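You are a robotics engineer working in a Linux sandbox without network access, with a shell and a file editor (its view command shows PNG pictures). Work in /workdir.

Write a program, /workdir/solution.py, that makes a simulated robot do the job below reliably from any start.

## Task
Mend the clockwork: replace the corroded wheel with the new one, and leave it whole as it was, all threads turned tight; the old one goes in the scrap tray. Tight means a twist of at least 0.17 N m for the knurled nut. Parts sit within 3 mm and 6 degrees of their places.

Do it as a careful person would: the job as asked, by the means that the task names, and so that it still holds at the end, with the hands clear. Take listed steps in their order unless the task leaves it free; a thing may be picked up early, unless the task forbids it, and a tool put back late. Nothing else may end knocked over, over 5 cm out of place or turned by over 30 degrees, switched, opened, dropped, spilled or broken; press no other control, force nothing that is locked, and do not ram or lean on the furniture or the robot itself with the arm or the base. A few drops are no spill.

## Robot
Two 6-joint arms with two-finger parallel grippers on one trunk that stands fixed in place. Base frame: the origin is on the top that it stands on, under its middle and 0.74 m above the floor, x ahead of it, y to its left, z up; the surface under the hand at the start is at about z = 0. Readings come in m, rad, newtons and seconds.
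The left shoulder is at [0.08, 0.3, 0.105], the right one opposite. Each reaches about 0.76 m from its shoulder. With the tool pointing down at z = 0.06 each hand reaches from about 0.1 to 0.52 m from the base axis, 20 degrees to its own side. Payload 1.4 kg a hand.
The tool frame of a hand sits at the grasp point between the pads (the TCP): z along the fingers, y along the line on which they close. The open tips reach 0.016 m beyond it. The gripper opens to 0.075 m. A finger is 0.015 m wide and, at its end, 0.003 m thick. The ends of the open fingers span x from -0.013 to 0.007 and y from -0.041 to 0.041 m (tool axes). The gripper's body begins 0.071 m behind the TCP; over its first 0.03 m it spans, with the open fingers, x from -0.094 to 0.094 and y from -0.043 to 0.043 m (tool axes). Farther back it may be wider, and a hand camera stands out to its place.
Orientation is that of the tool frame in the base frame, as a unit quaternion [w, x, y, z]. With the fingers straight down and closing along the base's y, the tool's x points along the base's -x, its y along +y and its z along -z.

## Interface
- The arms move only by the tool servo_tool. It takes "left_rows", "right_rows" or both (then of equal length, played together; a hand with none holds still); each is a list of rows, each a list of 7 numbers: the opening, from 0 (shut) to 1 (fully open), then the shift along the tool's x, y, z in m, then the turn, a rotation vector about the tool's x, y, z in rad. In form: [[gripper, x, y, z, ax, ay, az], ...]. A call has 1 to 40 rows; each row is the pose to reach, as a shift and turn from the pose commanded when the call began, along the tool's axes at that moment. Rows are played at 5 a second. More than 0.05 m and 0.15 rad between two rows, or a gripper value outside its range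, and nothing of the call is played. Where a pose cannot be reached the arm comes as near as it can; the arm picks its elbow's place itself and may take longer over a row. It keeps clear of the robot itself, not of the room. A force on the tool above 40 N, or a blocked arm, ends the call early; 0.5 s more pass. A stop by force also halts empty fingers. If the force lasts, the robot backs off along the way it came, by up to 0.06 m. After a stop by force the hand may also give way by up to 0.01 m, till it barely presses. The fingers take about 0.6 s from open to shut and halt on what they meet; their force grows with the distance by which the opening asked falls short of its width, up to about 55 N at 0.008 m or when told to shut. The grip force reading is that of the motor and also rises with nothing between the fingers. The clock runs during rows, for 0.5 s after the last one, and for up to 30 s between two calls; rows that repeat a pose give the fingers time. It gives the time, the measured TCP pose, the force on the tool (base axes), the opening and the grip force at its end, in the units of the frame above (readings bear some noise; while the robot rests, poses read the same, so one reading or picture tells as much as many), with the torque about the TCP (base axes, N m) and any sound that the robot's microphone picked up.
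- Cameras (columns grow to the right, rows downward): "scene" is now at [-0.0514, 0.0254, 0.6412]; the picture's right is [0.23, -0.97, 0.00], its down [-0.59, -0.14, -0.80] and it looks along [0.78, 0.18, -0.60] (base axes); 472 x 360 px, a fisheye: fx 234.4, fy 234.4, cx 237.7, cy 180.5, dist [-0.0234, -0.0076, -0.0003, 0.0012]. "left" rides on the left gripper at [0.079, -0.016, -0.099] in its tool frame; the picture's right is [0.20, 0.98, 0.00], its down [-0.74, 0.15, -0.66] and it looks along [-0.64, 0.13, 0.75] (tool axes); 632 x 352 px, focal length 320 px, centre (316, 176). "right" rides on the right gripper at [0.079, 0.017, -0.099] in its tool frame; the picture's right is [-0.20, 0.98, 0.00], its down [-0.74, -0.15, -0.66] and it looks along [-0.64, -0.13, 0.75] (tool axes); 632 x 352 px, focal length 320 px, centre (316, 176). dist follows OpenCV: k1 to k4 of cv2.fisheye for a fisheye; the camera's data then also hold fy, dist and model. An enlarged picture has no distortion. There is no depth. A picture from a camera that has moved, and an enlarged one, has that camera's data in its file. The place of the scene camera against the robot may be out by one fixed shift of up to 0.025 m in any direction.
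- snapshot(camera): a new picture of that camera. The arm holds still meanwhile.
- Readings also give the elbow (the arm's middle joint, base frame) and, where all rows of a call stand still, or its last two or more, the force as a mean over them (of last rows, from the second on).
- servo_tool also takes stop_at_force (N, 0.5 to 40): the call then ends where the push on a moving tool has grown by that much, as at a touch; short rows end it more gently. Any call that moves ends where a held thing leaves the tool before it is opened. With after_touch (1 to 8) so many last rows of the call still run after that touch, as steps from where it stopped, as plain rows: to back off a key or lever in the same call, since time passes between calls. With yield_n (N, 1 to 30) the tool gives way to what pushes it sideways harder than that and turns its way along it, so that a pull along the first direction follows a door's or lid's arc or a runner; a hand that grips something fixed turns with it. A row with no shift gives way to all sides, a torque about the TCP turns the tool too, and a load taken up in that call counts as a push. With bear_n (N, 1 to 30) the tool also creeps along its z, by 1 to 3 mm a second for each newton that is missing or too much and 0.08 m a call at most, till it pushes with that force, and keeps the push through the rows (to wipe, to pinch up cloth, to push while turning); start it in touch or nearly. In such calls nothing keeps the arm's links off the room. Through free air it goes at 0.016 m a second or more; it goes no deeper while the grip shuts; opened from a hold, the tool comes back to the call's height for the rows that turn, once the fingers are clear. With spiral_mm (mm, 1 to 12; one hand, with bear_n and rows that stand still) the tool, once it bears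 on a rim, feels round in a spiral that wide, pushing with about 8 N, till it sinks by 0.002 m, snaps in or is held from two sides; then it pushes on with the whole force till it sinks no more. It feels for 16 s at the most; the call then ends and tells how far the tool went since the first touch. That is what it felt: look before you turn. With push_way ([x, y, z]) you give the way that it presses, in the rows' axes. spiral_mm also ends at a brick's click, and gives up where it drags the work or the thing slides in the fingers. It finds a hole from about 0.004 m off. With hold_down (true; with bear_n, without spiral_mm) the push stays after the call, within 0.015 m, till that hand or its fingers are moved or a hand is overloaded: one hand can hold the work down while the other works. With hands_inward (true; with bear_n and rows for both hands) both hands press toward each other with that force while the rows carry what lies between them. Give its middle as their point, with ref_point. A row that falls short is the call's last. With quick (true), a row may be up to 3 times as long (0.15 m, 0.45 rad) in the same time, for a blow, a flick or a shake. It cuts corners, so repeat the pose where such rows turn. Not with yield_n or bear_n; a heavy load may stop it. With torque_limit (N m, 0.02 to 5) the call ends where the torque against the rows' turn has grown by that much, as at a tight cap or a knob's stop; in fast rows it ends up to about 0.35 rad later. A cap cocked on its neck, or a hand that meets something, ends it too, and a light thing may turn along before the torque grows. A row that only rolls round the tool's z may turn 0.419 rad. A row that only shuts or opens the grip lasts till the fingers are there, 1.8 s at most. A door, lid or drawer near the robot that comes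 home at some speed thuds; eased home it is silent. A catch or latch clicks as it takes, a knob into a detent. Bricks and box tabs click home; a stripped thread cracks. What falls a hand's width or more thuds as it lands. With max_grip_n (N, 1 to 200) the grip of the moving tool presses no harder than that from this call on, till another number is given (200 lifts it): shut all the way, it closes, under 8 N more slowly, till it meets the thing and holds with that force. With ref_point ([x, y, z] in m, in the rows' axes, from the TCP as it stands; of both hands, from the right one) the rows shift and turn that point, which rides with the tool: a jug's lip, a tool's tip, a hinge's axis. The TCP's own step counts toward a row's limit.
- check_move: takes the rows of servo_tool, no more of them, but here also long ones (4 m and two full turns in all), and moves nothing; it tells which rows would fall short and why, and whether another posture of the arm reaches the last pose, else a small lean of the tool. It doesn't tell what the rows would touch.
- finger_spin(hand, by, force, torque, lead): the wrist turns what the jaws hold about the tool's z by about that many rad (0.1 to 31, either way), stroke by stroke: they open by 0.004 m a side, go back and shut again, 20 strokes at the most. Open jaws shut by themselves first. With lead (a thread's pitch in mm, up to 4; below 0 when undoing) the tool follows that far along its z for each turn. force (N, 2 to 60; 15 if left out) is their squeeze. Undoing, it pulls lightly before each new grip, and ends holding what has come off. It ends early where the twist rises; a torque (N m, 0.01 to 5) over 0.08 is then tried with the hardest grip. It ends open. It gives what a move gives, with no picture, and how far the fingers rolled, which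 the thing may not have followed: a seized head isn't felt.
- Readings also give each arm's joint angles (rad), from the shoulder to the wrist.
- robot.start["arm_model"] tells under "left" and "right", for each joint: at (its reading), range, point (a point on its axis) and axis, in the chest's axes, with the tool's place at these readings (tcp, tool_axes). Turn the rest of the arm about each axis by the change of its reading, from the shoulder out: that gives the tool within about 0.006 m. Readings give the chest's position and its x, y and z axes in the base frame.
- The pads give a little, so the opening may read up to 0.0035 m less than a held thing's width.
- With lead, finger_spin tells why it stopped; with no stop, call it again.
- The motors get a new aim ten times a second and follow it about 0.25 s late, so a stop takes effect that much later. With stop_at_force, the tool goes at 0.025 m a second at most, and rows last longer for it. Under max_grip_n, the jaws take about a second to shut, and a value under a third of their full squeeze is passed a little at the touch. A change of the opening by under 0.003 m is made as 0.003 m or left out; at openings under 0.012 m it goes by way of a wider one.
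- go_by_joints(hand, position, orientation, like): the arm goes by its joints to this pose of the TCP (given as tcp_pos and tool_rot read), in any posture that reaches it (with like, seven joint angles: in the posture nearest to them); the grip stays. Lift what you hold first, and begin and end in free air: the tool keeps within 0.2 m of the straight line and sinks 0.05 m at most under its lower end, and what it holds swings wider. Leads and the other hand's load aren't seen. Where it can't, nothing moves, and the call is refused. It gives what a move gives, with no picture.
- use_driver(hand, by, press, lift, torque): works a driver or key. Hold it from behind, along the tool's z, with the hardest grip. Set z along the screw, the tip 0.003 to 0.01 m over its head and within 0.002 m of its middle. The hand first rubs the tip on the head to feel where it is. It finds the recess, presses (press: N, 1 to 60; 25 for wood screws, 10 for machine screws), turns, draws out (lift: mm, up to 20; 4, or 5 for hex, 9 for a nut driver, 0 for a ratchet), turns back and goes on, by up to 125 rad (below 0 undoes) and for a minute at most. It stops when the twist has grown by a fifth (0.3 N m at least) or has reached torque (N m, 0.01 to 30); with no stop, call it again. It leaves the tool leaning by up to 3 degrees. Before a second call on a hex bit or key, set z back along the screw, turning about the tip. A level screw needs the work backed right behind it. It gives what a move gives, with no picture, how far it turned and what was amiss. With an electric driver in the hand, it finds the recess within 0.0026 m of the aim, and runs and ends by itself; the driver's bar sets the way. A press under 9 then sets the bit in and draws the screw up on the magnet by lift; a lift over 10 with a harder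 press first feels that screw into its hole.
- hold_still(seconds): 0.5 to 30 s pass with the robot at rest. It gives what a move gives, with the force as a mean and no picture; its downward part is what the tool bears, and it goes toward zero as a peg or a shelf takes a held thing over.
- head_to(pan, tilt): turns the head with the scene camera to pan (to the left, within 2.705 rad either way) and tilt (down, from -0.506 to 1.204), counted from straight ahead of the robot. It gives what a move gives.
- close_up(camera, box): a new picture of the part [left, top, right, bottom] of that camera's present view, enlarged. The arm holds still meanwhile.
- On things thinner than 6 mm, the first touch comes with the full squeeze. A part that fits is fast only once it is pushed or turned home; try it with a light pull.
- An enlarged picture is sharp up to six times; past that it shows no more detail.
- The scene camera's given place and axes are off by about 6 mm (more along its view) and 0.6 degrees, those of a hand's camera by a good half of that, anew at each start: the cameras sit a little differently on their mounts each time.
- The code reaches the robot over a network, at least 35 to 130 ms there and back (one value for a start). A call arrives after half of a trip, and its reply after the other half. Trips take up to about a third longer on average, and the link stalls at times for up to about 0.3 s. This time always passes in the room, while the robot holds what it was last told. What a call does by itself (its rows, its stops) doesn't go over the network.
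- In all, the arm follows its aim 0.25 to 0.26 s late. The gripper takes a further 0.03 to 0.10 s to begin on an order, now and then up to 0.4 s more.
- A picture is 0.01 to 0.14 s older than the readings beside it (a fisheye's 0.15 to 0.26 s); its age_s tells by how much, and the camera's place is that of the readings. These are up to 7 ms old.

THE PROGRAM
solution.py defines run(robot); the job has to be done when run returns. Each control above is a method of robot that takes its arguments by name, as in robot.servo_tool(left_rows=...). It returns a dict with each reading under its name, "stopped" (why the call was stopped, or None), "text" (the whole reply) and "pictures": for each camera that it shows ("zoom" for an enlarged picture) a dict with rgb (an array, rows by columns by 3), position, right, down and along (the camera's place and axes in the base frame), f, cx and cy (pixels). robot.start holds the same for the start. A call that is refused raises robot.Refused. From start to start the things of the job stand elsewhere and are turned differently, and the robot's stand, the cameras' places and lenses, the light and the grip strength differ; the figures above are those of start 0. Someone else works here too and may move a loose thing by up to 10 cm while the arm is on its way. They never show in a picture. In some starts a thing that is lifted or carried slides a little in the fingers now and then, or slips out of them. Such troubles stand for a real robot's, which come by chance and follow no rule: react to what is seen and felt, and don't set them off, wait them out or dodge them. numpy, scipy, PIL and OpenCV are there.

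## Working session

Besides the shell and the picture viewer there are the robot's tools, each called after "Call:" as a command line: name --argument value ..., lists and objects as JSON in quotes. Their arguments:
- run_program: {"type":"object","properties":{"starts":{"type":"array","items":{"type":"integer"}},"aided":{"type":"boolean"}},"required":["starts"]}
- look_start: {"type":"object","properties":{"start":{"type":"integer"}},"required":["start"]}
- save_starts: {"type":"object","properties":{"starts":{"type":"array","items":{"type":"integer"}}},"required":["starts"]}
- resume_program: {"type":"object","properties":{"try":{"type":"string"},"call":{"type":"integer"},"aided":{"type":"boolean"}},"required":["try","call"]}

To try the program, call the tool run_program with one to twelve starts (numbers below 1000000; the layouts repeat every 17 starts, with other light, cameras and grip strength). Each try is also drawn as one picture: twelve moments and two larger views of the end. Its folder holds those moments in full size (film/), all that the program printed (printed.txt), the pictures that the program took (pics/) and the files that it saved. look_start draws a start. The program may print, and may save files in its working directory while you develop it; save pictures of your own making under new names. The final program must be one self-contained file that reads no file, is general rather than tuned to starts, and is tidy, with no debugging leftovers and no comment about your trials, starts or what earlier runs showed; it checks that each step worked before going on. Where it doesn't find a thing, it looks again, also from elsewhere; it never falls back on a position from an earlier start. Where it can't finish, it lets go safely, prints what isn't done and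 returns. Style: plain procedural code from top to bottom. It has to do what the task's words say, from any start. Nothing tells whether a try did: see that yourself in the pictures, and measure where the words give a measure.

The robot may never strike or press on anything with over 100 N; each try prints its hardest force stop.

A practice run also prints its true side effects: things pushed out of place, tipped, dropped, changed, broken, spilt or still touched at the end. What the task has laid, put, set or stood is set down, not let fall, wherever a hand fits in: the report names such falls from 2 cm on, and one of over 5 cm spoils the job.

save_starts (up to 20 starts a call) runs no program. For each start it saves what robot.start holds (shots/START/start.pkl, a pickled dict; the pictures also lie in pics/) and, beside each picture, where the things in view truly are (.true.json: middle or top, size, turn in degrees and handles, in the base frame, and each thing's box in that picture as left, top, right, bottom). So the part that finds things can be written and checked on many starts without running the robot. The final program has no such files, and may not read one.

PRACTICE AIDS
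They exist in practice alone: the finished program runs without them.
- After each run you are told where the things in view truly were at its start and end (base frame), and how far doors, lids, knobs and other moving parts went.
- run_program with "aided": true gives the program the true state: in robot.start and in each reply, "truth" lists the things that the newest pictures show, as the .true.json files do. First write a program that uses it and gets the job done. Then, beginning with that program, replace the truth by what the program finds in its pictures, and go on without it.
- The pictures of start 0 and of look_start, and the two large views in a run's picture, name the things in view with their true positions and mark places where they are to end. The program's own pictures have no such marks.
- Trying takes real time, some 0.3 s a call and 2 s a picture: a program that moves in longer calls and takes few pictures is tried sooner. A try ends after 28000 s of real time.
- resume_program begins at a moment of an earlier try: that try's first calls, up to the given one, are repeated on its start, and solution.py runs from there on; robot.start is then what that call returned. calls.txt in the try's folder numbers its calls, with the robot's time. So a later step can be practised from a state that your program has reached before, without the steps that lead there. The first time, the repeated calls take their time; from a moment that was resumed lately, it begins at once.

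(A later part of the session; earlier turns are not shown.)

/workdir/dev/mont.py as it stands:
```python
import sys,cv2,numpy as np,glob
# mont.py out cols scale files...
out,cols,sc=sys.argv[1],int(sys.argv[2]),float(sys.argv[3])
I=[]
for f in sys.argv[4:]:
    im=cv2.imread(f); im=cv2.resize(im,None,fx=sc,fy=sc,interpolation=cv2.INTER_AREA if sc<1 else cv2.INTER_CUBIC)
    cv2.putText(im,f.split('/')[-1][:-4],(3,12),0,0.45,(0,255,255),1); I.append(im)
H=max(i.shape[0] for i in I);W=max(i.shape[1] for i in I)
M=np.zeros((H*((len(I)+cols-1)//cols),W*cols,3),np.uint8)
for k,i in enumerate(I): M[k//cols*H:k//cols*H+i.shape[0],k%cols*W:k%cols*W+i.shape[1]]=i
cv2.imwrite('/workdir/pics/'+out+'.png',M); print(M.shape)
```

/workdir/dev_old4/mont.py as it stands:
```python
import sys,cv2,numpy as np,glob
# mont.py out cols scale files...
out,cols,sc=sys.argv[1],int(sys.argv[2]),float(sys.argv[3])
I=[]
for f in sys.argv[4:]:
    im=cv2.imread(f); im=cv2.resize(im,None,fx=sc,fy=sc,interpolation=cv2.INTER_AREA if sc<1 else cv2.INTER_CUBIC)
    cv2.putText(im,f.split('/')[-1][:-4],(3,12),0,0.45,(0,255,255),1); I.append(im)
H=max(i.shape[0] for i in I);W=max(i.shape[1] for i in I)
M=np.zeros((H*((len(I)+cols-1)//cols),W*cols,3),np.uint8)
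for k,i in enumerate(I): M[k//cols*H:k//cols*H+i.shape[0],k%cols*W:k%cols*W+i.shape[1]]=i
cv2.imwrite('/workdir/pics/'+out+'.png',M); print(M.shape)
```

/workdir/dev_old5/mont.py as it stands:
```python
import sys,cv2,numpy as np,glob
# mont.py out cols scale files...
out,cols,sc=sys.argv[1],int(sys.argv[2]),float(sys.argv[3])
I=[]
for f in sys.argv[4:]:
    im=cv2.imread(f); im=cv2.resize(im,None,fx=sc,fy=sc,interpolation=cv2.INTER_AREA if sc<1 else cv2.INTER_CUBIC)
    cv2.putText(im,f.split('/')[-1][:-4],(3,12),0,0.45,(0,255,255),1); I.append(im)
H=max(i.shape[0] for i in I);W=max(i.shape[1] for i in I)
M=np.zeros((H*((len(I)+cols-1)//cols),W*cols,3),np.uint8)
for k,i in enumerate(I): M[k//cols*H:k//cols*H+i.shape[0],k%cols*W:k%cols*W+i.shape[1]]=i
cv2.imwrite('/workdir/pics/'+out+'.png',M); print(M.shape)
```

Call:
run_program --starts '[110,111,112,113,114,115,116,117,118,119,120,121]'

```text
start 110: the program ran to its end; ended at 646 s after 540 calls; force stops 0; side effects: none; picture: runs/029_start110/film.png
truly, at the start (base frame, m): movement stand middle [0.251, -0.053, 0.048], turned -8.0 degrees; spring barrel middle [0.212, -0.036, 0.043], turned -8.0 degrees; new wheel middle [0.302, -0.279, 0.013], turned 131.0 degrees; dial bridge middle [0.251, -0.053, 0.09], turned -8.0 degrees; knurled nut middle [0.163, -0.041, 0.091], turned -8.0 degrees; knurled nut middle [0.338, -0.065, 0.091], turned -8.0 degrees; corroded wheel middle [0.24, -0.064, 0.052], turned -8.0 degrees; movement scrap top [0.445, 0.18, 0.004], turned -90.0 degrees; dinner candle middle [0.45, 0.35, 0.038], turned -90.0 degrees; short candle cup middle [0.34, 0.365, 0.018], turned -90.0 degrees; dinner candle middle [0.45, 0.41, 0.038], turned -90.0 degrees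; candle holder block middle [0.45, 0.41, 0.011], turned -90.0 degrees; scrap tray middle [0.445, 0.18, 0.011], turned -90.0 degrees; peg board middle [0.33, -0.375, 0.012], turned -90.0 degrees; short candle cup middle [0.34, 0.44, 0.018], turned -90.0 degrees; dinner candle middle [0.45, 0.47, 0.038], turned -90.0 degrees
truly, at the end (base frame, m): movement stand middle [0.251, -0.053, 0.048], turned -8.0 degrees; spring barrel middle [0.213, -0.035, 0.043], turned -8.0 degrees; third wheel middle [0.275, -0.05, 0.059], turned 38.0 degrees; escape wheel middle [0.302, -0.069, 0.066], turned 150.0 degrees; new wheel middle [0.24, -0.063, 0.052], turned -173.0 degrees; dial bridge middle [0.251, -0.053, 0.09], turned -8.0 degrees; knurled nut middle [0.163, -0.041, 0.091], turned -149.0 degrees; knurled nut middle [0.338, -0.064, 0.091], turned 63.0 degrees; corroded wheel middle [0.451, 0.179, 0.017], turned 88.0 degrees; movement scrap top [0.445, 0.18, 0.004], turned -90.0 degrees; drip pan middle [0.24, 0.525, 0.005], turned -90.0 degrees; drip pan middle [0.24, 0.443, 0.005], turned -90.0 degrees; eye hood middle [0.249, -0.61, 0.031], turned 0.0 degrees; drip pan middle [0.24, 0.361, 0.005], turned -90.0 degrees; tall candle cup middle [0.34, 0.515, 0.023], turned -90.0 degrees; short candle cup middle [0.34, 0.44, 0.018], turned -90.0 degrees
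third wheel: it is not where it was
Done.

start 111: the program ran to its end; ended at 648 s after 522 calls; force stops 0; side effects: none; picture: runs/029_start111/film.png
truly, at the start (base frame, m): movement stand middle [0.286, 0.308, 0.048], turned -94.0 degrees; spring barrel middle [0.301, 0.347, 0.043], turned -94.0 degrees; escape wheel middle [0.274, 0.256, 0.066], turned -94.0 degrees; new wheel middle [0.258, -0.007, 0.014], turned 112.0 degrees; dial bridge middle [0.286, 0.308, 0.09], turned -94.0 degrees; knurled nut middle [0.28, 0.221, 0.091], turned -94.0 degrees; corroded wheel middle [0.275, 0.318, 0.052], turned -94.0 degrees; movement scrap top [0.445, 0.53, 0.004], turned -90.0 degrees; lens board middle [0.35, -0.26, 0.037], turned 0.0 degrees; card carrier middle [0.44, -0.26, 0.029], turned 0.0 degrees; eye hood middle [0.249, -0.26, 0.031], turned 0.0 degrees; dividing fin middle [0.24, -0.4, 0.03], turned -90.0 degrees; leaflet middle [0.61, 0.164, 0.133], turned -90.0 degrees; scrap tray middle [0.445, 0.53, 0.011], turned -90.0 degrees; slide rail middle [0.48, -0.545, 0.011], turned -90.0 degrees; peg board middle [0.222, 0.037, 0.012], turned -55.0 degrees
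truly, at the end (base frame, m): movement stand middle [0.286, 0.308, 0.048], turned -94.0 degrees; spring barrel middle [0.301, 0.347, 0.043], turned -94.0 degrees; third wheel middle [0.291, 0.284, 0.059], turned -34.0 degrees; escape wheel middle [0.274, 0.256, 0.066], turned -47.0 degrees; new wheel middle [0.275, 0.318, 0.052], turned 170.0 degrees; dial bridge middle [0.286, 0.309, 0.09], turned -93.0 degrees; knurled nut middle [0.292, 0.396, 0.091], turned 116.0 degrees; knurled nut middle [0.281, 0.22, 0.091], turned 122.0 degrees; corroded wheel middle [0.445, 0.537, 0.017], turned -27.0 degrees; movement scrap top [0.445, 0.53, 0.004], turned -90.0 degrees; dividing fin middle [0.24, -0.4, 0.03], turned -90.0 degrees; eye hood middle [0.249, -0.26, 0.031], turned 0.0 degrees; lens board middle [0.35, -0.26, 0.037], turned 0.0 degrees; scrap tray middle [0.445, 0.53, 0.011], turned -90.0 degrees; slide rail middle [0.48, -0.545, 0.011], turned -90.0 degrees; dinner candle middle [0.45, 0.7, 0.038], turned -90.0 degrees
Done.

start 112: the program ran to its end; ended at 752 s after 569 calls; force stops 0; side effects: none; picture: runs/029_start112/film.png
truly, at the start (base frame, m): movement stand middle [0.265, 0.042, 0.048], turned -51.0 degrees; spring barrel middle [0.249, 0.081, 0.043], turned -51.0 degrees; escape wheel middle [0.291, -0.005, 0.066], turned -51.0 degrees; new wheel middle [0.243, -0.364, 0.013], turned 160.0 degrees; dial bridge middle [0.265, 0.042, 0.09], turned -51.0 degrees; knurled nut middle [0.209, 0.11, 0.091], turned -51.0 degrees; knurled nut middle [0.32, -0.026, 0.091], turned -51.0 degrees; corroded wheel middle [0.25, 0.041, 0.052], turned -51.0 degrees; movement scrap top [0.445, 0.28, 0.004], turned -90.0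 degrees; scrap tray middle [0.445, 0.28, 0.011], turned -90.0 degrees; peg board middle [0.33, -0.275, 0.012], turned -90.0 degrees; dinner candle middle [0.45, 0.45, 0.038], turned -90.0 degrees; short candle cup middle [0.34, 0.465, 0.018], turned -90.0 degrees; dinner candle middle [0.45, 0.51, 0.038], turned -90.0 degrees; lens board middle [0.35, -0.51, 0.037], turned 0.0 degrees; card carrier middle [0.44, -0.51, 0.029], turned 0.0 degrees
truly, at the end (base frame, m): movement stand middle [0.265, 0.042, 0.048], turned -51.0 degrees; spring barrel middle [0.249, 0.081, 0.043], turned -51.0 degrees; third wheel middle [0.285, 0.028, 0.059], turned -65.0 degrees; escape wheel middle [0.292, -0.005, 0.066], turned -29.0 degrees; new wheel middle [0.25, 0.041, 0.052], turned -119.0 degrees; dial bridge middle [0.266, 0.042, 0.09], turned -51.0 degrees; knurled nut middle [0.21, 0.11, 0.091], turned 152.0 degrees; knurled nut middle [0.321, -0.026, 0.091], turned 120.0 degrees; corroded wheel middle [0.447, 0.282, 0.017], turned -2.0 degrees; movement scrap top [0.445, 0.28, 0.004], turned -90.0 degrees; eye hood middle [0.249, -0.51, 0.031], turned 0.0 degrees; drip pan middle [0.24, 0.461, 0.005], turned -90.0 degrees; drip pan middle [0.24, 0.543, 0.005], turned -90.0 degrees; dividing fin middle [0.24, -0.65, 0.03], turned -90.0 degrees; short candle cup middle [0.34, 0.465, 0.018], turned -90.0 degrees; short candle cup middle [0.34, 0.54, 0.018], turned -90.0 degrees
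Done.

start 113: the program ran to its end; ended at 613 s after 482 calls; force stops 0; side effects: none; picture: runs/029_start113/film.png
truly, at the start (base frame, m): movement stand middle [0.263, 0.078, 0.048], turned -147.0 degrees; third wheel middle [0.247, 0.06, 0.059], turned -147.0 degrees; escape wheel middle [0.213, 0.057, 0.066], turned -147.0 degrees; new wheel middle [0.134, -0.148, 0.013], turned -175.0 degrees; dial bridge middle [0.263, 0.078, 0.09], turned -147.0 degrees; knurled nut middle [0.337, 0.125, 0.091], turned -147.0 degrees; knurled nut middle [0.189, 0.031, 0.091], turned -147.0 degrees; corroded wheel middle [0.264, 0.093, 0.052], turned -147.0 degrees; movement scrap top [0.341, 0.293, 0.004], turned -7.0 degrees; lens board middle [0.35, -0.36, 0.037], turned 0.0 degrees; scrap tray middle [0.341, 0.293, 0.011], turned -7.0 degrees; card carrier middle [0.44, -0.36, 0.029], turned 0.0 degrees; eye hood middle [0.249, -0.36, 0.031], turned 0.0 degrees; leaflet middle [0.556, 0.155, 0.133], turned -86.0 degrees; peg board middle [0.277, -0.135, 0.012], turned -114.0 degrees; short candle cup middle [0.34, 0.615, 0.018], turned -90.0 degrees
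truly, at the end (base frame, m): movement stand middle [0.263, 0.078, 0.048], turned -147.0 degrees; spring barrel middle [0.303, 0.089, 0.043], turned -147.0 degrees; third wheel middle [0.247, 0.06, 0.059], turned -156.0 degrees; escape wheel middle [0.214, 0.057, 0.066], turned -80.0 degrees; new wheel middle [0.264, 0.093, 0.052], turned -150.0 degrees; dial bridge middle [0.263, 0.078, 0.09], turned -148.0 degrees; knurled nut middle [0.337, 0.125, 0.091], turned 128.0 degrees; knurled nut middle [0.189, 0.03, 0.091], turned 80.0 degrees; corroded wheel middle [0.343, 0.3, 0.017], turned -105.0 degrees; movement scrap top [0.341, 0.293, 0.004], turned -7.0 degrees; dividing fin middle [0.24, -0.5, 0.03], turned -90.0 degrees; eye hood middle [0.249, -0.36, 0.031], turned 0.0 degrees; lens board middle [0.35, -0.36, 0.037], turned 0.0 degrees; scrap tray middle [0.341, 0.293, 0.011], turned -7.0 degrees; dinner candle middle [0.45, 0.6, 0.038], turned -90.0 degrees; card carrier middle [0.44, -0.36, 0.029], turned 0.0 degrees
Done.

start 114: the program ran to its end; ended at 709 s after 580 calls; force stops 0; side effects: none; picture: runs/029_start114/film.png
truly, at the start (base frame, m): movement stand middle [0.278, -0.018, 0.048], turned -81.0 degrees; spring barrel middle [0.284, 0.024, 0.043], turned -81.0 degrees; escape wheel middle [0.276, -0.072, 0.066], turned -81.0 degrees; new wheel middle [0.372, -0.224, 0.014], turned -46.0 degrees; dial bridge middle [0.278, -0.017, 0.09], turned -81.0 degrees; knurled nut middle [0.265, 0.07, 0.091], turned -81.0 degrees; knurled nut middle [0.291, -0.105, 0.091], turned -81.0 degrees; corroded wheel middle [0.264, -0.01, 0.052], turned -81.0 degrees; movement scrap top [0.445, 0.28, 0.004], turned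 -90.0 degrees; scrap tray middle [0.445, 0.28, 0.011], turned -90.0 degrees; peg board middle [0.343, -0.286, 0.012], turned -86.0 degrees; dinner candle middle [0.45, 0.45, 0.038], turned -90.0 degrees; short candle cup middle [0.34, 0.465, 0.018], turned -90.0 degrees; dinner candle middle [0.45, 0.51, 0.038], turned -90.0 degrees; lens board middle [0.35, -0.51, 0.037], turned 0.0 degrees; card carrier middle [0.44, -0.51, 0.029], turned 0.0 degrees
truly, at the end (base frame, m): movement stand middle [0.278, -0.018, 0.048], turned -81.0 degrees; spring barrel middle [0.284, 0.024, 0.043], turned -81.0 degrees; third wheel middle [0.288, -0.04, 0.059], turned -108.0 degrees; escape wheel middle [0.277, -0.071, 0.066], turned -49.0 degrees; new wheel middle [0.265, -0.01, 0.052], turned 10.0 degrees; dial bridge middle [0.277, -0.017, 0.09], turned -82.0 degrees; knurled nut middle [0.265, 0.07, 0.091], turned -113.0 degrees; knurled nut middle [0.291, -0.105, 0.091], turned -50.0 degrees; corroded wheel middle [0.448, 0.284, 0.017], turned -31.0 degrees; movement scrap top [0.445, 0.28, 0.004], turned -90.0 degrees; eye hood middle [0.249, -0.51, 0.031], turned 0.0 degrees; drip pan middle [0.24, 0.461, 0.005], turned -90.0 degrees; drip pan middle [0.24, 0.543, 0.005], turned -90.0 degrees; dividing fin middle [0.24, -0.65, 0.03], turned -90.0 degrees; lens board middle [0.35, -0.51, 0.037], turned 0.0 degrees; short candle cup middle [0.34, 0.465, 0.018], turned -90.0 degrees
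second nut: the arm was stopped
third wheel: it is not where it was
second nut: the fingers do not get round it
second nut: the fingers do not get round it
second nut: the fingers do not get round it
Done.

start 115: the program ran to its end; ended at 745 s after 605 calls; force stops 0; side effects: none; picture: runs/029_start115/film.png
truly, at the start (base frame, m): movement stand middle [0.414, 0.149, 0.048], turned -88.0 degrees; spring barrel middle [0.425, 0.189, 0.043], turned -88.0 degrees; third wheel middle [0.421, 0.126, 0.059], turned -88.0 degrees; escape wheel middle [0.406, 0.095, 0.066], turned -88.0 degrees; new wheel middle [0.225, 0.278, 0.013], turned -77.0 degrees; dial bridge middle [0.414, 0.149, 0.09], turned -88.0 degrees; knurled nut middle [0.411, 0.237, 0.091], turned -88.0 degrees; knurled nut middle [0.416, 0.061, 0.091], turned -88.0 degrees; corroded wheel middle [0.401, 0.158, 0.052], turned -88.0 degrees; movement scrap top [0.445, 0.53, 0.004], turned -90.0 degrees; lens board middle [0.35, -0.26, 0.037], turned 0.0 degrees; card carrier middle [0.44, -0.26, 0.029], turned 0.0 degrees; eye hood middle [0.249, -0.26, 0.031], turned 0.0 degrees; leaflet middle [0.639, 0.34, 0.133], turned -90.0 degrees; scrap tray middle [0.445, 0.53, 0.011], turned -90.0 degrees; slide rail middle [0.48, -0.545, 0.011], turned -90.0 degrees
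truly, at the end (base frame, m): movement stand middle [0.414, 0.149, 0.048], turned -88.0 degrees; spring barrel middle [0.425, 0.189, 0.043], turned -88.0 degrees; third wheel middle [0.421, 0.126, 0.059], turned -57.0 degrees; escape wheel middle [0.407, 0.096, 0.066], turned -73.0 degrees; new wheel middle [0.401, 0.157, 0.052], turned 16.0 degrees; dial bridge middle [0.414, 0.148, 0.09], turned -88.0 degrees; knurled nut middle [0.412, 0.237, 0.091], turned 134.0 degrees; knurled nut middle [0.417, 0.061, 0.091], turned 106.0 degrees; corroded wheel middle [0.446, 0.535, 0.017], turned -54.0 degrees; movement scrap top [0.445, 0.53, 0.004], turned -90.0 degrees; dividing fin middle [0.24, -0.4, 0.03], turned -90.0 degrees; eye hood middle [0.249, -0.26, 0.031], turned 0.0 degrees; lens board middle [0.35, -0.26, 0.037], turned 0.0 degrees; scrap tray middle [0.445, 0.53, 0.011], turned -90.0 degrees; slide rail middle [0.48, -0.545, 0.011], turned -90.0 degrees; card carrier middle [0.44, -0.26, 0.029], turned 0.0 degrees
new wheel: the arm was stopped
Done.

start 116: the program ran to its end; ended at 653 s after 540 calls; force stops 0; side effects: none; picture: runs/029_start116/film.png
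truly, at the start (base frame, m): movement stand middle [0.358, 0.195, 0.048], turned -62.0 degrees; spring barrel middle [0.35, 0.236, 0.043], turned -62.0 degrees; third wheel middle [0.374, 0.177, 0.059], turned -62.0 degrees; escape wheel middle [0.374, 0.144, 0.066], turned -62.0 degrees; new wheel middle [0.153, 0.037, 0.013], turned -31.0 degrees; dial bridge middle [0.358, 0.195, 0.09], turned -62.0 degrees; knurled nut middle [0.317, 0.273, 0.091], turned -62.0 degrees; knurled nut middle [0.399, 0.117, 0.091], turned -62.0 degrees; corroded wheel middle [0.343, 0.197, 0.052], turned -62.0 degrees; movement scrap top [0.395, 0.43, 0.004], turned -90.0 degrees; card carrier middle [0.39, -0.36, 0.029], turned 0.0 degrees; lens board middle [0.3, -0.36, 0.037], turned 0.0 degrees; scrap tray middle [0.395, 0.43, 0.011], turned -90.0 degrees; eye hood middle [0.199, -0.36, 0.031], turned 0.0 degrees; peg board middle [0.28, -0.125, 0.012], turned -90.0 degrees; leaflet middle [0.596, 0.112, 0.133], turned -90.0 degrees
truly, at the end (base frame, m): movement stand middle [0.358, 0.195, 0.048], turned -62.0 degrees; spring barrel middle [0.35, 0.236, 0.043], turned -62.0 degrees; third wheel middle [0.374, 0.178, 0.059], turned -51.0 degrees; escape wheel middle [0.374, 0.143, 0.066], turned -64.0 degrees; new wheel middle [0.343, 0.198, 0.052], turned 25.0 degrees; dial bridge middle [0.358, 0.195, 0.09], turned -62.0 degrees; knurled nut middle [0.317, 0.273, 0.091], turned 138.0 degrees; knurled nut middle [0.399, 0.117, 0.091], turned 161.0 degrees; corroded wheel middle [0.396, 0.438, 0.017], turned -23.0 degrees; movement scrap top [0.395, 0.43, 0.004], turned -90.0 degrees; dividing fin middle [0.19, -0.5, 0.03], turned -90.0 degrees; eye hood middle [0.199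, -0.36, 0.031], turned 0.0 degrees; lens board middle [0.3, -0.36, 0.037], turned 0.0 degrees; scrap tray middle [0.395, 0.43, 0.011], turned -90.0 degrees; card carrier middle [0.39, -0.36, 0.029], turned 0.0 degrees; dinner candle middle [0.4, 0.6, 0.038], turned -90.0 degrees
Done.

start 117: the program ran to its end; ended at 632 s after 515 calls; force stops 0; side effects: none; picture: runs/029_start117/film.png
truly, at the start (base frame, m): movement stand middle [0.203, 0.06, 0.048], turned -21.0 degrees; spring barrel middle [0.17, 0.085, 0.043], turned -21.0 degrees; escape wheel middle [0.249, 0.033, 0.066], turned -21.0 degrees; new wheel middle [0.191, -0.094, 0.013], turned 62.0 degrees; dial bridge middle [0.203, 0.06, 0.09], turned -21.0 degrees; knurled nut middle [0.12, 0.091, 0.091], turned -21.0 degrees; knurled nut middle [0.285, 0.029, 0.091], turned -21.0 degrees; corroded wheel middle [0.19, 0.052, 0.052], turned -21.0 degrees; movement scrap top [0.445, 0.28, 0.004], turned -90.0 degrees; scrap tray middle [0.445, 0.28, 0.011], turned -90.0 degrees; peg board middle [0.323, -0.191, 0.012], turned -98.0 degrees; dinner candle middle [0.45, 0.45, 0.038], turned -90.0 degrees; short candle cup middle [0.34, 0.465, 0.018], turned -90.0 degrees; dinner candle middle [0.45, 0.51, 0.038], turned -90.0 degrees; lens board middle [0.35, -0.51, 0.037], turned 0.0 degrees; card carrier middle [0.44, -0.51, 0.029], turned 0.0 degrees
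truly, at the end (base frame, m): movement stand middle [0.203, 0.06, 0.048], turned -21.0 degrees; spring barrel middle [0.17, 0.085, 0.043], turned -21.0 degrees; third wheel middle [0.227, 0.058, 0.059], turned -11.0 degrees; escape wheel middle [0.25, 0.033, 0.066], turned -22.0 degrees; new wheel middle [0.19, 0.051, 0.052], turned 84.0 degrees; dial bridge middle [0.204, 0.06, 0.09], turned -21.0 degrees; knurled nut middle [0.12, 0.091, 0.091], turned -172.0 degrees; knurled nut middle [0.285, 0.029, 0.091], turned -40.0 degrees; corroded wheel middle [0.448, 0.282, 0.017], turned 40.0 degrees; movement scrap top [0.445, 0.28, 0.004], turned -90.0 degrees; eye hood middle [0.249, -0.51, 0.031], turned 0.0 degrees; drip pan middle [0.24, 0.461, 0.005], turned -90.0 degrees; drip pan middle [0.24, 0.543, 0.005], turned -90.0 degrees; dividing fin middle [0.24, -0.65, 0.03], turned -90.0 degrees; lens board middle [0.35, -0.51, 0.037], turned 0.0 degrees; short candle cup middle [0.34, 0.465, 0.018], turned -90.0 degrees
second nut: the arm was stopped
Done.

start 118: the program ran to its end; ended at 658 s after 534 calls; force stops 0; side effects: none; picture: runs/029_start118/film.png
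truly, at the start (base frame, m): movement stand middle [0.21, 0.01, 0.048], turned -84.0 degrees; spring barrel middle [0.218, 0.051, 0.043], turned -84.0 degrees; third wheel middle [0.219, -0.012, 0.059], turned -84.0 degrees; escape wheel middle [0.207, -0.044, 0.066], turned -84.0 degrees; new wheel middle [0.222, -0.31, 0.025], turned -105.0 degrees; dial bridge middle [0.21, 0.01, 0.09], turned -84.0 degrees; knurled nut middle [0.201, 0.098, 0.091], turned -84.0 degrees; knurled nut middle [0.219, -0.077, 0.091], turned -84.0 degrees; corroded wheel middle [0.197, 0.018, 0.052], turned -84.0 degrees; movement scrap top [0.445, 0.28, 0.004], turned -90.0 degrees; scrap tray middle [0.445, 0.28, 0.011], turned -90.0 degrees; dinner candle middle [0.45, 0.45, 0.038], turned -90.0 degrees; peg board middle [0.254, -0.302, 0.012], turned -60.0 degrees; short candle cup middle [0.34, 0.465, 0.018], turned -90.0 degrees; dinner candle middle [0.45, 0.51, 0.038], turned -90.0 degrees; lens board middle [0.35, -0.51, 0.037], turned 0.0 degrees
truly, at the end (base frame, m): movement stand middle [0.21, 0.01, 0.048], turned -84.0 degrees; spring barrel middle [0.218, 0.051, 0.043], turned -84.0 degrees; third wheel middle [0.219, -0.012, 0.059], turned -87.0 degrees; escape wheel middle [0.207, -0.043, 0.066], turned -73.0 degrees; new wheel middle [0.197, 0.018, 0.052], turned 8.0 degrees; dial bridge middle [0.21, 0.011, 0.09], turned -84.0 degrees; knurled nut middle [0.201, 0.098, 0.091], turned 133.0 degrees; knurled nut middle [0.22, -0.077, 0.091], turned 125.0 degrees; corroded wheel middle [0.447, 0.282, 0.017], turned -18.0 degrees; movement scrap top [0.445, 0.28, 0.004], turned -90.0 degrees; eye hood middle [0.249, -0.51, 0.031], turned 0.0 degrees; drip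 pan middle [0.24, 0.461, 0.005], turned -90.0 degrees; drip pan middle [0.24, 0.543, 0.005], turned -90.0 degrees; dividing fin middle [0.24, -0.65, 0.03], turned -90.0 degrees; short candle cup middle [0.34, 0.465, 0.018], turned -90.0 degrees; short candle cup middle [0.34, 0.54, 0.018], turned -90.0 degrees
Done.

start 119: the program ran to its end; ended at 658 s after 531 calls; force stops 0; side effects: none; picture: runs/029_start119/film.png
truly, at the start (base frame, m): movement stand middle [0.226, 0.327, 0.048], turned -100.0 degrees; third wheel middle [0.227, 0.302, 0.059], turned -100.0 degrees; escape wheel middle [0.207, 0.276, 0.066], turned -100.0 degrees; new wheel middle [0.214, 0.09, 0.013], turned -42.0 degrees; dial bridge middle [0.226, 0.327, 0.09], turned -100.0 degrees; knurled nut middle [0.21, 0.24, 0.091], turned -100.0 degrees; movement scrap top [0.395, 0.48, 0.004], turned -90.0 degrees; card carrier middle [0.39, -0.31, 0.029], turned 0.0 degrees; lens board middle [0.3, -0.31, 0.037], turned 0.0 degrees; scrap tray middle [0.395, 0.48, 0.011], turned -90.0 degrees; eye hood middle [0.199, -0.31, 0.031], turned 0.0 degrees; leaflet middle [0.553, 0.096, 0.133], turned -96.0 degrees; slide rail middle [0.43, -0.595, 0.011], turned -90.0 degrees; peg board middle [0.23, 0.01, 0.012], turned -112.0 degrees; leaflet middle [0.604, -0.585, 0.133], turned -90.0 degrees; dinner candle middle [0.4, 0.65, 0.038], turned -90.0 degrees
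truly, at the end (base frame, m): movement stand middle [0.226, 0.326, 0.048], turned -100.0 degrees; spring barrel middle [0.245, 0.364, 0.043], turned -100.0 degrees; third wheel middle [0.228, 0.302, 0.059], turned -76.0 degrees; escape wheel middle [0.208, 0.275, 0.066], turned -101.0 degrees; new wheel middle [0.215, 0.338, 0.052], turned 72.0 degrees; dial bridge middle [0.226, 0.326, 0.09], turned -100.0 degrees; knurled nut middle [0.242, 0.413, 0.091], turned 114.0 degrees; knurled nut middle [0.21, 0.24, 0.091], turned 102.0 degrees; corroded wheel middle [0.396, 0.485, 0.017], turned -122.0 degrees; movement scrap top [0.395, 0.48, 0.004], turned -90.0 degrees; dividing fin middle [0.19, -0.45, 0.03], turned -90.0 degrees; eye hood middle [0.199, -0.31, 0.031], turned 0.0 degrees; lens board middle [0.3, -0.31, 0.037], turned 0.0 degrees; scrap tray middle [0.395, 0.48, 0.011], turned -90.0 degrees; card carrier middle [0.39, -0.31, 0.029], turned 0.0 degrees; dinner candle middle [0.4, 0.65, 0.038], turned -90.0 degrees
Done.

start 120: the program ran to its end; ended at 618 s after 524 calls; force stops 0; side effects: none; picture: runs/029_start120/film.png
truly, at the start (base frame, m): movement stand middle [0.367, 0.141, 0.048], turned -86.0 degrees; spring barrel middle [0.377, 0.181, 0.043], turned -86.0 degrees; third wheel middle [0.375, 0.118, 0.059], turned -86.0 degrees; escape wheel middle [0.361, 0.087, 0.066], turned -86.0 degrees; new wheel middle [0.198, -0.023, 0.013], turned 52.0 degrees; dial bridge middle [0.367, 0.141, 0.09], turned -86.0 degrees; knurled nut middle [0.362, 0.229, 0.091], turned -86.0 degrees; knurled nut middle [0.373, 0.053, 0.091], turned -86.0 degrees; corroded wheel middle [0.355, 0.149, 0.052], turned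 -86.0 degrees; movement scrap top [0.445, 0.38, 0.004], turned -90.0 degrees; scrap tray middle [0.445, 0.38, 0.011], turned -90.0 degrees; lens board middle [0.35, -0.41, 0.037], turned 0.0 degrees; card carrier middle [0.44, -0.41, 0.029], turned 0.0 degrees; peg board middle [0.33, -0.175, 0.012], turned -90.0 degrees; eye hood middle [0.249, -0.41, 0.031], turned 0.0 degrees; dinner candle middle [0.45, 0.55, 0.038], turned -90.0 degrees
truly, at the end (base frame, m): movement stand middle [0.368, 0.141, 0.048], turned -86.0 degrees; spring barrel middle [0.377, 0.182, 0.043], turned -86.0 degrees; third wheel middle [0.375, 0.118, 0.059], turned -74.0 degrees; escape wheel middle [0.362, 0.087, 0.066], turned 5.0 degrees; new wheel middle [0.355, 0.149, 0.052], turned 94.0 degrees; dial bridge middle [0.367, 0.141, 0.09], turned -87.0 degrees; knurled nut middle [0.362, 0.229, 0.091], turned 131.0 degrees; knurled nut middle [0.373, 0.053, 0.091], turned 118.0 degrees; corroded wheel middle [0.451, 0.384, 0.017], turned -47.0 degrees; movement scrap top [0.445, 0.38, 0.004], turned -90.0 degrees; dividing fin middle [0.24, -0.55, 0.03], turned -90.0 degrees; eye hood middle [0.249, -0.41, 0.031], turned 0.0 degrees; short candle cup middle [0.34, 0.565, 0.018], turned -90.0 degrees; lens board middle [0.35, -0.41, 0.037], turned 0.0 degrees; card carrier middle [0.44, -0.41, 0.029], turned 0.0 degrees; dinner candle middle [0.45, 0.55, 0.038], turned -90.0 degrees
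Done.

start 121: the program ran to its end; ended at 724 s after 606 calls; force stops 0; side effects: none; picture: runs/029_start121/film.png
truly, at the start (base frame, m): movement stand middle [0.387, 0.112, 0.048], turned -46.0 degrees; spring barrel middle [0.368, 0.149, 0.043], turned -46.0 degrees; escape wheel middle [0.417, 0.067, 0.066], turned -46.0 degrees; new wheel middle [0.081, -0.16, 0.013], turned -22.0 degrees; dial bridge middle [0.387, 0.112, 0.09], turned -46.0 degrees; knurled nut middle [0.326, 0.176, 0.091], turned -46.0 degrees; knurled nut middle [0.447, 0.048, 0.091], turned -46.0 degrees; corroded wheel middle [0.372, 0.11, 0.052], turned -46.0 degrees; movement scrap top [0.445, 0.43, 0.004], turned -90.0 degrees; lens board middle [0.35, -0.36, 0.037], turned 0.0 degrees; card carrier middle [0.44, -0.36, 0.029], turned 0.0 degrees; scrap tray middle [0.445, 0.43, 0.011], turned -90.0 degrees; eye hood middle [0.249, -0.36, 0.031], turned 0.0 degrees; leaflet middle [0.658, 0.199, 0.133], turned -93.0 degrees; peg board middle [0.209, -0.105, 0.012], turned -78.0 degrees; short candle cup middle [0.34, 0.615, 0.018], turned -90.0 degrees
truly, at the end (base frame, m): movement stand middle [0.387, 0.112, 0.048], turned -46.0 degrees; spring barrel middle [0.368, 0.149, 0.043], turned -46.0 degrees; third wheel middle [0.408, 0.099, 0.059], turned -8.0 degrees; escape wheel middle [0.417, 0.067, 0.066], turned -155.0 degrees; new wheel middle [0.372, 0.11, 0.052], turned 50.0 degrees; dial bridge middle [0.387, 0.111, 0.09], turned -46.0 degrees; knurled nut middle [0.326, 0.176, 0.091], turned 159.0 degrees; knurled nut middle [0.447, 0.048, 0.091], turned -135.0 degrees; corroded wheel middle [0.448, 0.435, 0.017], turned 4.0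 degrees; movement scrap top [0.445, 0.43, 0.004], turned -90.0 degrees; dividing fin middle [0.24, -0.5, 0.03], turned -90.0 degrees; eye hood middle [0.249, -0.36, 0.031], turned 0.0 degrees; lens board middle [0.35, -0.36, 0.037], turned 0.0 degrees; scrap tray middle [0.445, 0.43, 0.011], turned -90.0 degrees; dinner candle middle [0.45, 0.6, 0.038], turned -90.0 degrees; card carrier middle [0.44, -0.36, 0.029], turned 0.0 degrees
new wheel: it is not where it was
Done.
```

```bash
cd /workdir/runs/029_start114; grep -n "take \|MISHAP\|set down\|=====\|found\|STOP" trace.txt | cut -c1-190 | head -60
```

```text
1:[0 0s] ===== search new wheel 0
13:[16 8s] found new wheel [ 0.3712 -0.222   0.0013 -0.1897  0.062   0.7477] stand [ 0.2776 -0.0131  0.      0.      0.     -1.4252] tray [0.4488 0.284 ]
14:[16 8s] ===== take_off second nut 0
39:[46 96s] STOPPED servo_tool stopped in row 10 (right hand): the held thing left the tool; the commanded pose is now the measured one
41:[46 96s] MISHAP second nut the arm was stopped
42:[47 97s] ===== search second nut 0
52:[61 109s] found second nut [ 0.3358 -0.2235 -0.0001 -0.0076  0.0145  1.8739] stand [ 0.2776 -0.0131  0.      0.      0.     -1.4252] tray [0.4488 0.284 ]
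53:[61 109s] ===== take_off first nut 0
81:[99 200s] set down first nut [ 0.2516  0.1524 -0.0004 -0.0113  0.0048 -2.7271]
82:[99 200s] ===== take_off bridge 0
84:[102 205s] take bridge right [-0.002   0.      0.0225  2.2214 -2.2214 -0.    ] aside -0.78
94:[122 225s] set down bridge [ 0.1466 -0.1278 -0.     -0.0177  0.009  -0.9603]
95:[122 225s] ===== take_off escape wheel 0
97:[124 226s] take escape wheel right [-0.002  -0.      0.0295  2.9025 -1.2022 -0.    ] aside 0.11
107:[146 244s] set down escape wheel [ 0.2791 -0.1852  0.0007 -0.0108 -0.0015 -1.881 ]
108:[146 244s] ===== take_off third wheel 0
110:[148 246s] take third wheel right [-0.002   0.      0.0295  2.9025 -1.2022 -0.    ] aside 0.07
120:[167 263s] set down third wheel [ 0.3273 -0.389   0.0007 -0.0143 -0.0068 -2.6685]
121:[167 263s] ===== scrap old wheel 0
123:[170 266s] take old wheel left [-0.002   0.      0.0295  0.8131 -3.0345 -0.    ] aside 0.08
135:[196 290s] set down old wheel [ 0.4461  0.2923  0.0007  0.0074  0.014  -0.5456]
136:[196 290s] ===== put_back new wheel 0
138:[199 295s] take new wheel right [-0.002  -0.      0.0295 -1.2022 -2.9025  0.    ] aside -0.28
168:[240 321s] ===== put_back third wheel 0
170:[242 323s] take third wheel right [-0.002  -0.      0.0295 -3.0345  0.8131  0.    ] aside 0.27
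173:[246 328s] MISHAP third wheel it is not where it was
174:[246 328s] ===== search third wheel 0
180:[261 340s] found third wheel [ 0.2559 -0.3954  0.0002 -0.0124 -0.0054 -2.6534] stand [ 0.2776 -0.0131  0.      0.      0.     -1.4252] tray [0.4488 0.284 ]
181:[261 340s] ===== put_back third wheel 1
183:[262 340s] take third wheel right [-0.002  -0.      0.0295 -2.9025  1.2022  0.    ] aside 0.16
213:[302 377s] ===== put_back escape wheel 0
215:[304 379s] take escape wheel right [-0.002   0.      0.0295  2.7207 -1.5708  0.    ] aside -0.27
242:[345 405s] ===== put_back bridge 0
244:[347 407s] take bridge right [-0.     -0.      0.023   2.1435 -2.1435 -0.1611] aside -0.50
283:[401 446s] ===== put_back first nut 0
285:[404 452s] take first nut left [-0.002   0.      0.0195  3.0345 -0.8131 -0.    ] aside 0.55
324:[460 543s] STOPPED servo_tool stopped in row 20 (left hand): the torque grew by the amount asked; the commanded pose is now the measured one
339:[473 553s] ===== put_back second nut 0
341:[476 558s] take second nut right [-0.002   0.      0.0195 -2.2214 -2.2214  0.    ] aside 0.03
346:[484 567s] MISHAP second nut the fingers do not get round it
347:[484 567s] ===== put_back second nut 1
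349:[486 570s] take second nut right [-0.002   0.      0.0195 -1.2022 -2.9025 -0.    ] aside 0.81
354:[494 577s] MISHAP second nut the fingers do not get round it
355:[494 577s] ===== put_back second nut 2
357:[496 580s] take second nut right [-0.002  -0.      0.0195 -3.0345 -0.8131  0.    ] aside -0.83
362:[504 588s] MISHAP second nut the fingers do not get round it
363:[504 588s] ===== put_back second nut 3
365:[506 590s] take second nut right [-0.0005  0.      0.02   -0.3906 -2.9671  0.0294] aside 1.53
401:[559 692s] STOPPED servo_tool stopped in row 25 (right hand): the torque grew by the amount asked; the commanded pose is now the measured one
413:[569 700s] ===== inspect whole job 0
```

```bash
cd /workdir/runs; for s in 115 117; do echo == $s; grep -n -B3 -A22 "STOPPED.*left the tool" 029_start$s/trace.txt | cut -c1-170 | grep -v audit; done; grep -h "torque" 029_start1*/trace.txt | grep -v STOPPED | awk '{print $4}' | sort -n | tail -3
```

```text
== 115
132-[198 286s] v053 new wheel  s 0.72 n 210 d [ 0.2 -0.  -0.2] [ 0.  -0.   0.4]
133-[199 287s] shut on new wheel left stand-frame [-134.1 -187.2   30.7] lag [ 0.3 -0.1  0.2] tilt [-0.7  0.1] q6 0.50 M [-0.03 -0.05  0.01] w 0.0129
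134-[201 288s] v054 new wheel  s 0.72 n 175 d [ 0.1  0.1 -0.1] [ 0.2  0.2 -0.1]
135:[202 290s] STOPPED servo_tool stopped in row 3 (left hand): the held thing left the tool; the commanded pose is now the measured one
136-[202 290s] servo_tool heard: thud | stopped in row 3 (left hand): the held thing left the tool; the commanded pose is now the measured one
137-[202 290s] MISHAP new wheel the arm was stopped
138-[203 291s] ===== search new wheel 1
139-[213 294s] v055 head stand  s 0.71 n 572 d [ 0.2  1.4 -0.1] [  0.5  -0.4 179.4]
140-[213 294s] search new wheel last [0.2382 0.2655 0.1393] suspects [[0.356, 0.66], [0.484, 0.126], [0.454, 0.174], [0.306, 0.633], [0.436, 0.076], [0.502, 0.071], [0.23
141-[214 294s] check_move every row is in reach
142-[217 300s] v056 id 0.82 new wheel left s 0.85 n 240 d [-0.3  0.5  0.8] [ 1.1 -0.  92.7]
143-[217 300s] found new wheel [ 0.2265  0.2831  0.0268 -2.7939 -1.4176  0.0104] stand [ 0.428   0.1355  0.      0.      0.     -1.5507] tray [0.4632 0.5144]
144-[217 300s] ===== put_back new wheel 1
145-[218 300s] check_move every row is in reach
146-[218 300s] take new wheel left [-0.002   0.      0.0098 -0.     -0.     -3.1416] aside 1.04
147-[220 308s] v057 new wheel  s 0.77 n 240 d [ 0.6 -0.2  0. ] [ 0.4  0.3 -0.3]
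148-[222 310s] v058 new wheel  s 0.78 n 240 d [-0.4  0.7  0.6] [ 0.1 -0.5  0.2]
149-[224 311s] v059 new wheel  s 0.77 n 223 d [ 0.  -0.1 -0.1] [-0.3  0.  -0.1]
150-[226 312s] v060 new wheel  s 0.64 n 205 d [-0.  -0.1  0.2] [-0.3  0.1  0.2]
151-[228 314s] shut on new wheel left stand-frame [-149.8 -198.9   35.4] lag [0.4 0.3 1. ] tilt [-0.7  0.3] q6 0.79 M [-0.01  0.04 -0.03] w 0.0117
152-[230 315s] v061 new wheel  s 0.72 n 182 d [-0.6 -0.   0.2] [ 0.2  0.  -0.3]
153-[234 323s] v062 stand right s 0.68 n 453 d [-23.3 -13.2   4. ] [ 1.5  3.1 -2.3]
154-[238 335s] v063 new wheel  s 0.59 n 182 d [ 0.3 -0.   0.4] [-0.1  0.1 -0.6]
155-[241 340s] v064 id 0.69 new wheel right s 0.75 n 251 d [ 0.5  1.1 19.7] [ 112.5 -135.2   -4.8]
156-[242 340s] v065 new wheel  s 0.66 n 251 d [0.5 0.1 0.1] [-0.3 -0.2 -0.2]
157-[244 346s] v066 new wheel  s 0.70 n 245 d [-1.5 -0.2 -0.4] [0.4 0.6 0.3]
== 117
354-[480 583s] fast left stand-frame [ 87.6   0.3 106.7] lag [-2.1 -0.1  0.4] tilt [-0.7 -0. ] q6 -1.88 M [-0.13 -0.14  0.1 ] w 0.024
355-[481 588s] fast left stand-frame [ 87.1   0.7 106.1] lag [-2.5  0.5  0.4] tilt [-0.6 -0. ] q6 -1.88 M [-0.14 -0.1   0.05] w 0.024
356-[482 594s] fast left stand-frame [ 89.6   1.8 105.1] lag [0.3 0.6 0.1] tilt [-0.5 -0.1] q6 -1.86 M [0.09 0.08 0.22] w 0.0242
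357:[483 599s] STOPPED servo_tool stopped in row 21 (left hand): the held thing left the tool; the commanded pose is now the measured one
358-[483 599s] servo_tool stopped in row 21 (left hand): the held thing left the tool; the commanded pose is now the measured one
359-[483 599s] MISHAP second nut the arm was stopped
360-[484 600s] ===== put_back second nut 1
361-[487 603s] v181 stand left s 0.55 n 214 d [0.3 1.7 0.4] [-0.1  0.1  0.1]
362-[489 604s] v182 stand left s 0.57 n 234 d [-0.1 -0.1  0.4] [-0.  -0.  -0.1]
363-[491 605s] v183 stand left s 0.53 n 242 d [-0.1 -0.3 -0. ] [-0.  -0.  -0.1]
364-[494 607s] v184 stand left s 0.54 n 224 d [-2.6 -2.2 -0.4] [ 0.2 -1.1 -0.5]
365-[495 607s] v185 second nut  s 0.79 n 262 d [ 0.4 -0.1 -1.2] [ 0.1  1.3 -0.7]
366-[495 607s] nut [ 0.3 -0.3  2. ]
367-[496 614s] fast left stand-frame [ 96.6   7.  106.8] lag [8.5 3.  2.6] tilt [2.  0.6] q6 -1.86 M [-0.04  0.01  0.29] w 0.0238
368-[498 618s] STOPPED servo_tool stopped in row 2 (left hand): the torque grew by the amount asked; the commanded pose is now the measured one
369-[498 618s] servo_tool stopped in row 2 (left hand): the torque grew by the amount asked; the commanded pose is now the measured one
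370-[498 618s] slow to 1.09 of -2.89 left stand-frame [ 88.8   1.6 104.3] lag [0. 0. 0.] tilt [0.3 1.1] q6 1.87 M [ 0.26  0.31 -0.09] w 0.0235
371-[499 619s] torque 0.36 lag 0.064
372-[500 619s] torque 0.45 lag 0.077
373-[503 622s] v186 stand left s 0.64 n 239 d [1.1 0.6 0.6] [-0.2  0.8  0.1]
374-[504 622s] v187 second nut  s 0.76 n 263 d [-0.3 -0.4  1.1] [0.1 0.5 3.1]
375-[504 622s] nut [-0.4 -0.2  1.1]
376-[504 622s] ===== inspect whole job 0
377-[515 629s] v188 head stand  s 0.66 n 870 d [0.2 1.8 0.5] [   0.1    0.4 -178.9]
0.56
0.60
0.62
```

```bash
cd /workdir/runs/029_start114; sed -n 339,372p trace.txt | cut -c1-170; cd /workdir/dev; cat lg.py; python lg.py 029_start114 right 477 485 | cut -c1-220;  n=$(sed -n 341,346p ../runs/029_start114/trace.txt | grep -o 'v[0-9][0-9][0-9]' | tail -4); python mont.py m 2 0.7 $(for k in $n; do echo ../runs/029_start114/$k.jpg; done)
```

```text
[473 553s] ===== put_back second nut 0
[476 558s] check_move every row is in reach
[476 558s] take second nut right [-0.002   0.      0.0195 -2.2214 -2.2214  0.    ] aside 0.03
[478 561s] v166 second nut  s 0.88 n 264 d [ 2.  -0.3 -0.5] [-0.5 -0.2  0.4]
[480 565s] v167 second nut  s 0.91 n 262 d [ 0.4  0.2 -0.2] [ 0.  -0.2 -0.2]
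[482 566s] v168 second nut  s 0.90 n 263 d [0.2 0.1 0.3] [-0.   0.  -0.1]
[484 567s] v169 second nut  s 0.85 n 263 d [ 0.4  0.1 -0.8] [ 0.1 -0.   0.1]
[484 567s] MISHAP second nut the fingers do not get round it
[484 567s] ===== put_back second nut 1
[486 570s] check_move every row is in reach
[486 570s] take second nut right [-0.002   0.      0.0195 -1.2022 -2.9025 -0.    ] aside 0.81
[488 571s] v170 second nut  s 0.85 n 262 d [ 0.6 -1.2  0.6] [-0.8  0.  11.4]
[490 574s] v171 second nut  s 0.92 n 262 d [ 0.4  0.6 -0. ] [0.4 0.  0. ]
[492 576s] v172 second nut  s 0.89 n 262 d [ 0.2  0.4 -0.1] [ 0. -0. -0.]
[494 577s] v173 second nut  s 0.83 n 263 d [-0.3 -0.1 -0.6] [-0.  -0.1 -0. ]
[494 577s] MISHAP second nut the fingers do not get round it
[494 577s] ===== put_back second nut 2
[496 580s] check_move every row is in reach
[496 580s] take second nut right [-0.002  -0.      0.0195 -3.0345 -0.8131  0.    ] aside -0.83
[498 582s] v174 second nut  s 0.84 n 262 d [-2.6  1.2  1. ] [ 0.4  0.3 -0.2]
[500 585s] v175 second nut  s 0.92 n 263 d [ 0.3  0.1 -0.5] [ 0.1 -0.4 -0.1]
[502 587s] v176 second nut  s 0.90 n 262 d [-0.1  0.3  0.1] [ 0.  -0.   0.1]
[504 588s] v177 second nut  s 0.84 n 263 d [ 0.2 -0.2 -0.3] [-0.1  0.1  0. ]
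[504 588s] MISHAP second nut the fingers do not get round it
[504 588s] ===== put_back second nut 3
[506 590s] check_move every row is in reach
[506 590s] take second nut right [-0.0005  0.      0.02   -0.3906 -2.9671  0.0294] aside 1.53
[509 594s] v178 second nut  s 0.72 n 266 d [ 2.1 -1.7 -0.3] [-0.3  0.7 11.2]
[511 597s] v179 second nut  s 0.87 n 265 d [ 1.1 -0.   0.9] [-0.4 -0.6 11.4]
[513 599s] v180 second nut  s 0.79 n 265 d [ 0.7 -0.4 -0.1] [-0.   0.  11.3]
[515 600s] v181 second nut  s 0.73 n 265 d [0.  0.8 0.2] [ 0.1 -0.2 11.2]
[517 602s] shut on second nut right stand-frame [215.7  25.7  18.3] lag [-0.1 -2.7 -0.7] tilt [-1.6  7.9] q6 -1.52 M [-0.03  0.03  0.01] w 0.0234
[519 604s] v182 second nut  s 0.90 n 182 d [-0.3  0.2  0.2] [-0.3  0.4 11.4]
[522 608s] v183 second nut  s 0.82 n 183 d [-0.   0.2  0.1] [0.3 0.  0. ]
import pickle,sys,numpy as np
np.set_printoptions(precision=4,suppress=True,linewidth=200)
L=pickle.load(open(f'/workdir/runs/{sys.argv[1]}/log.pkl','rb')); h=sys.argv[2]
for n,name,k,r,t in L[int(sys.argv[3])-1:int(sys.argv[4])]:
    if name in('close_up','snapshot','check_move'): continue
    rows=k.get(h+'_rows'); 
    print(n,name,'%.1f'%r['time_s'],len(rows) if rows else '',(np.array(rows[-1])*[75,1e3,1e3,1e3,57.3,57.3,57.3]).round(1) if rows else '','->',(np.array(r[h+'_tcp_pos'])*1e3).round(1),'F',r[h+'_wrist_force'],'w',r[h+'_grip_width'],r['stopped'] or '')
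477 servo_tool 561.1 11 [ 39.  214.3 293.4  19.6  -0.8   2.2 -97.6] -> [ 337.6 -224.5  138.1] F [-4.8, -1.6, -2.6] w 0.0387 
479 servo_tool 564.6 4 [39.   0.4  1.2 76.2 -0.2 -0.5 -0. ] -> [ 337.7 -223.4   63. ] F [1.3, 0.1, 1.4] w 0.0387 
481 servo_tool 566.0 2 [39.   0.5 -0.4 25.2 -0.2  0.  -0. ] -> [ 337.7 -223.3   37.8] F [0.8, 0.6, 1.2] w 0.0387 
483 servo_tool 567.4 2 [39.   0.4 -0.3 19.7  0.  -0.  -0. ] -> [ 337.7 -224.    26.3] F [1.5, 0.0, 8.1] w 0.0387 
485 servo_tool 569.7 5 [  39.    -2.8    0.3 -121.1    0.3   -0.1    0. ] -> [ 338.3 -224.7  136.1] F [-0.9, -0.1, -1.7] w 0.0387 
(492, 884, 3)
```

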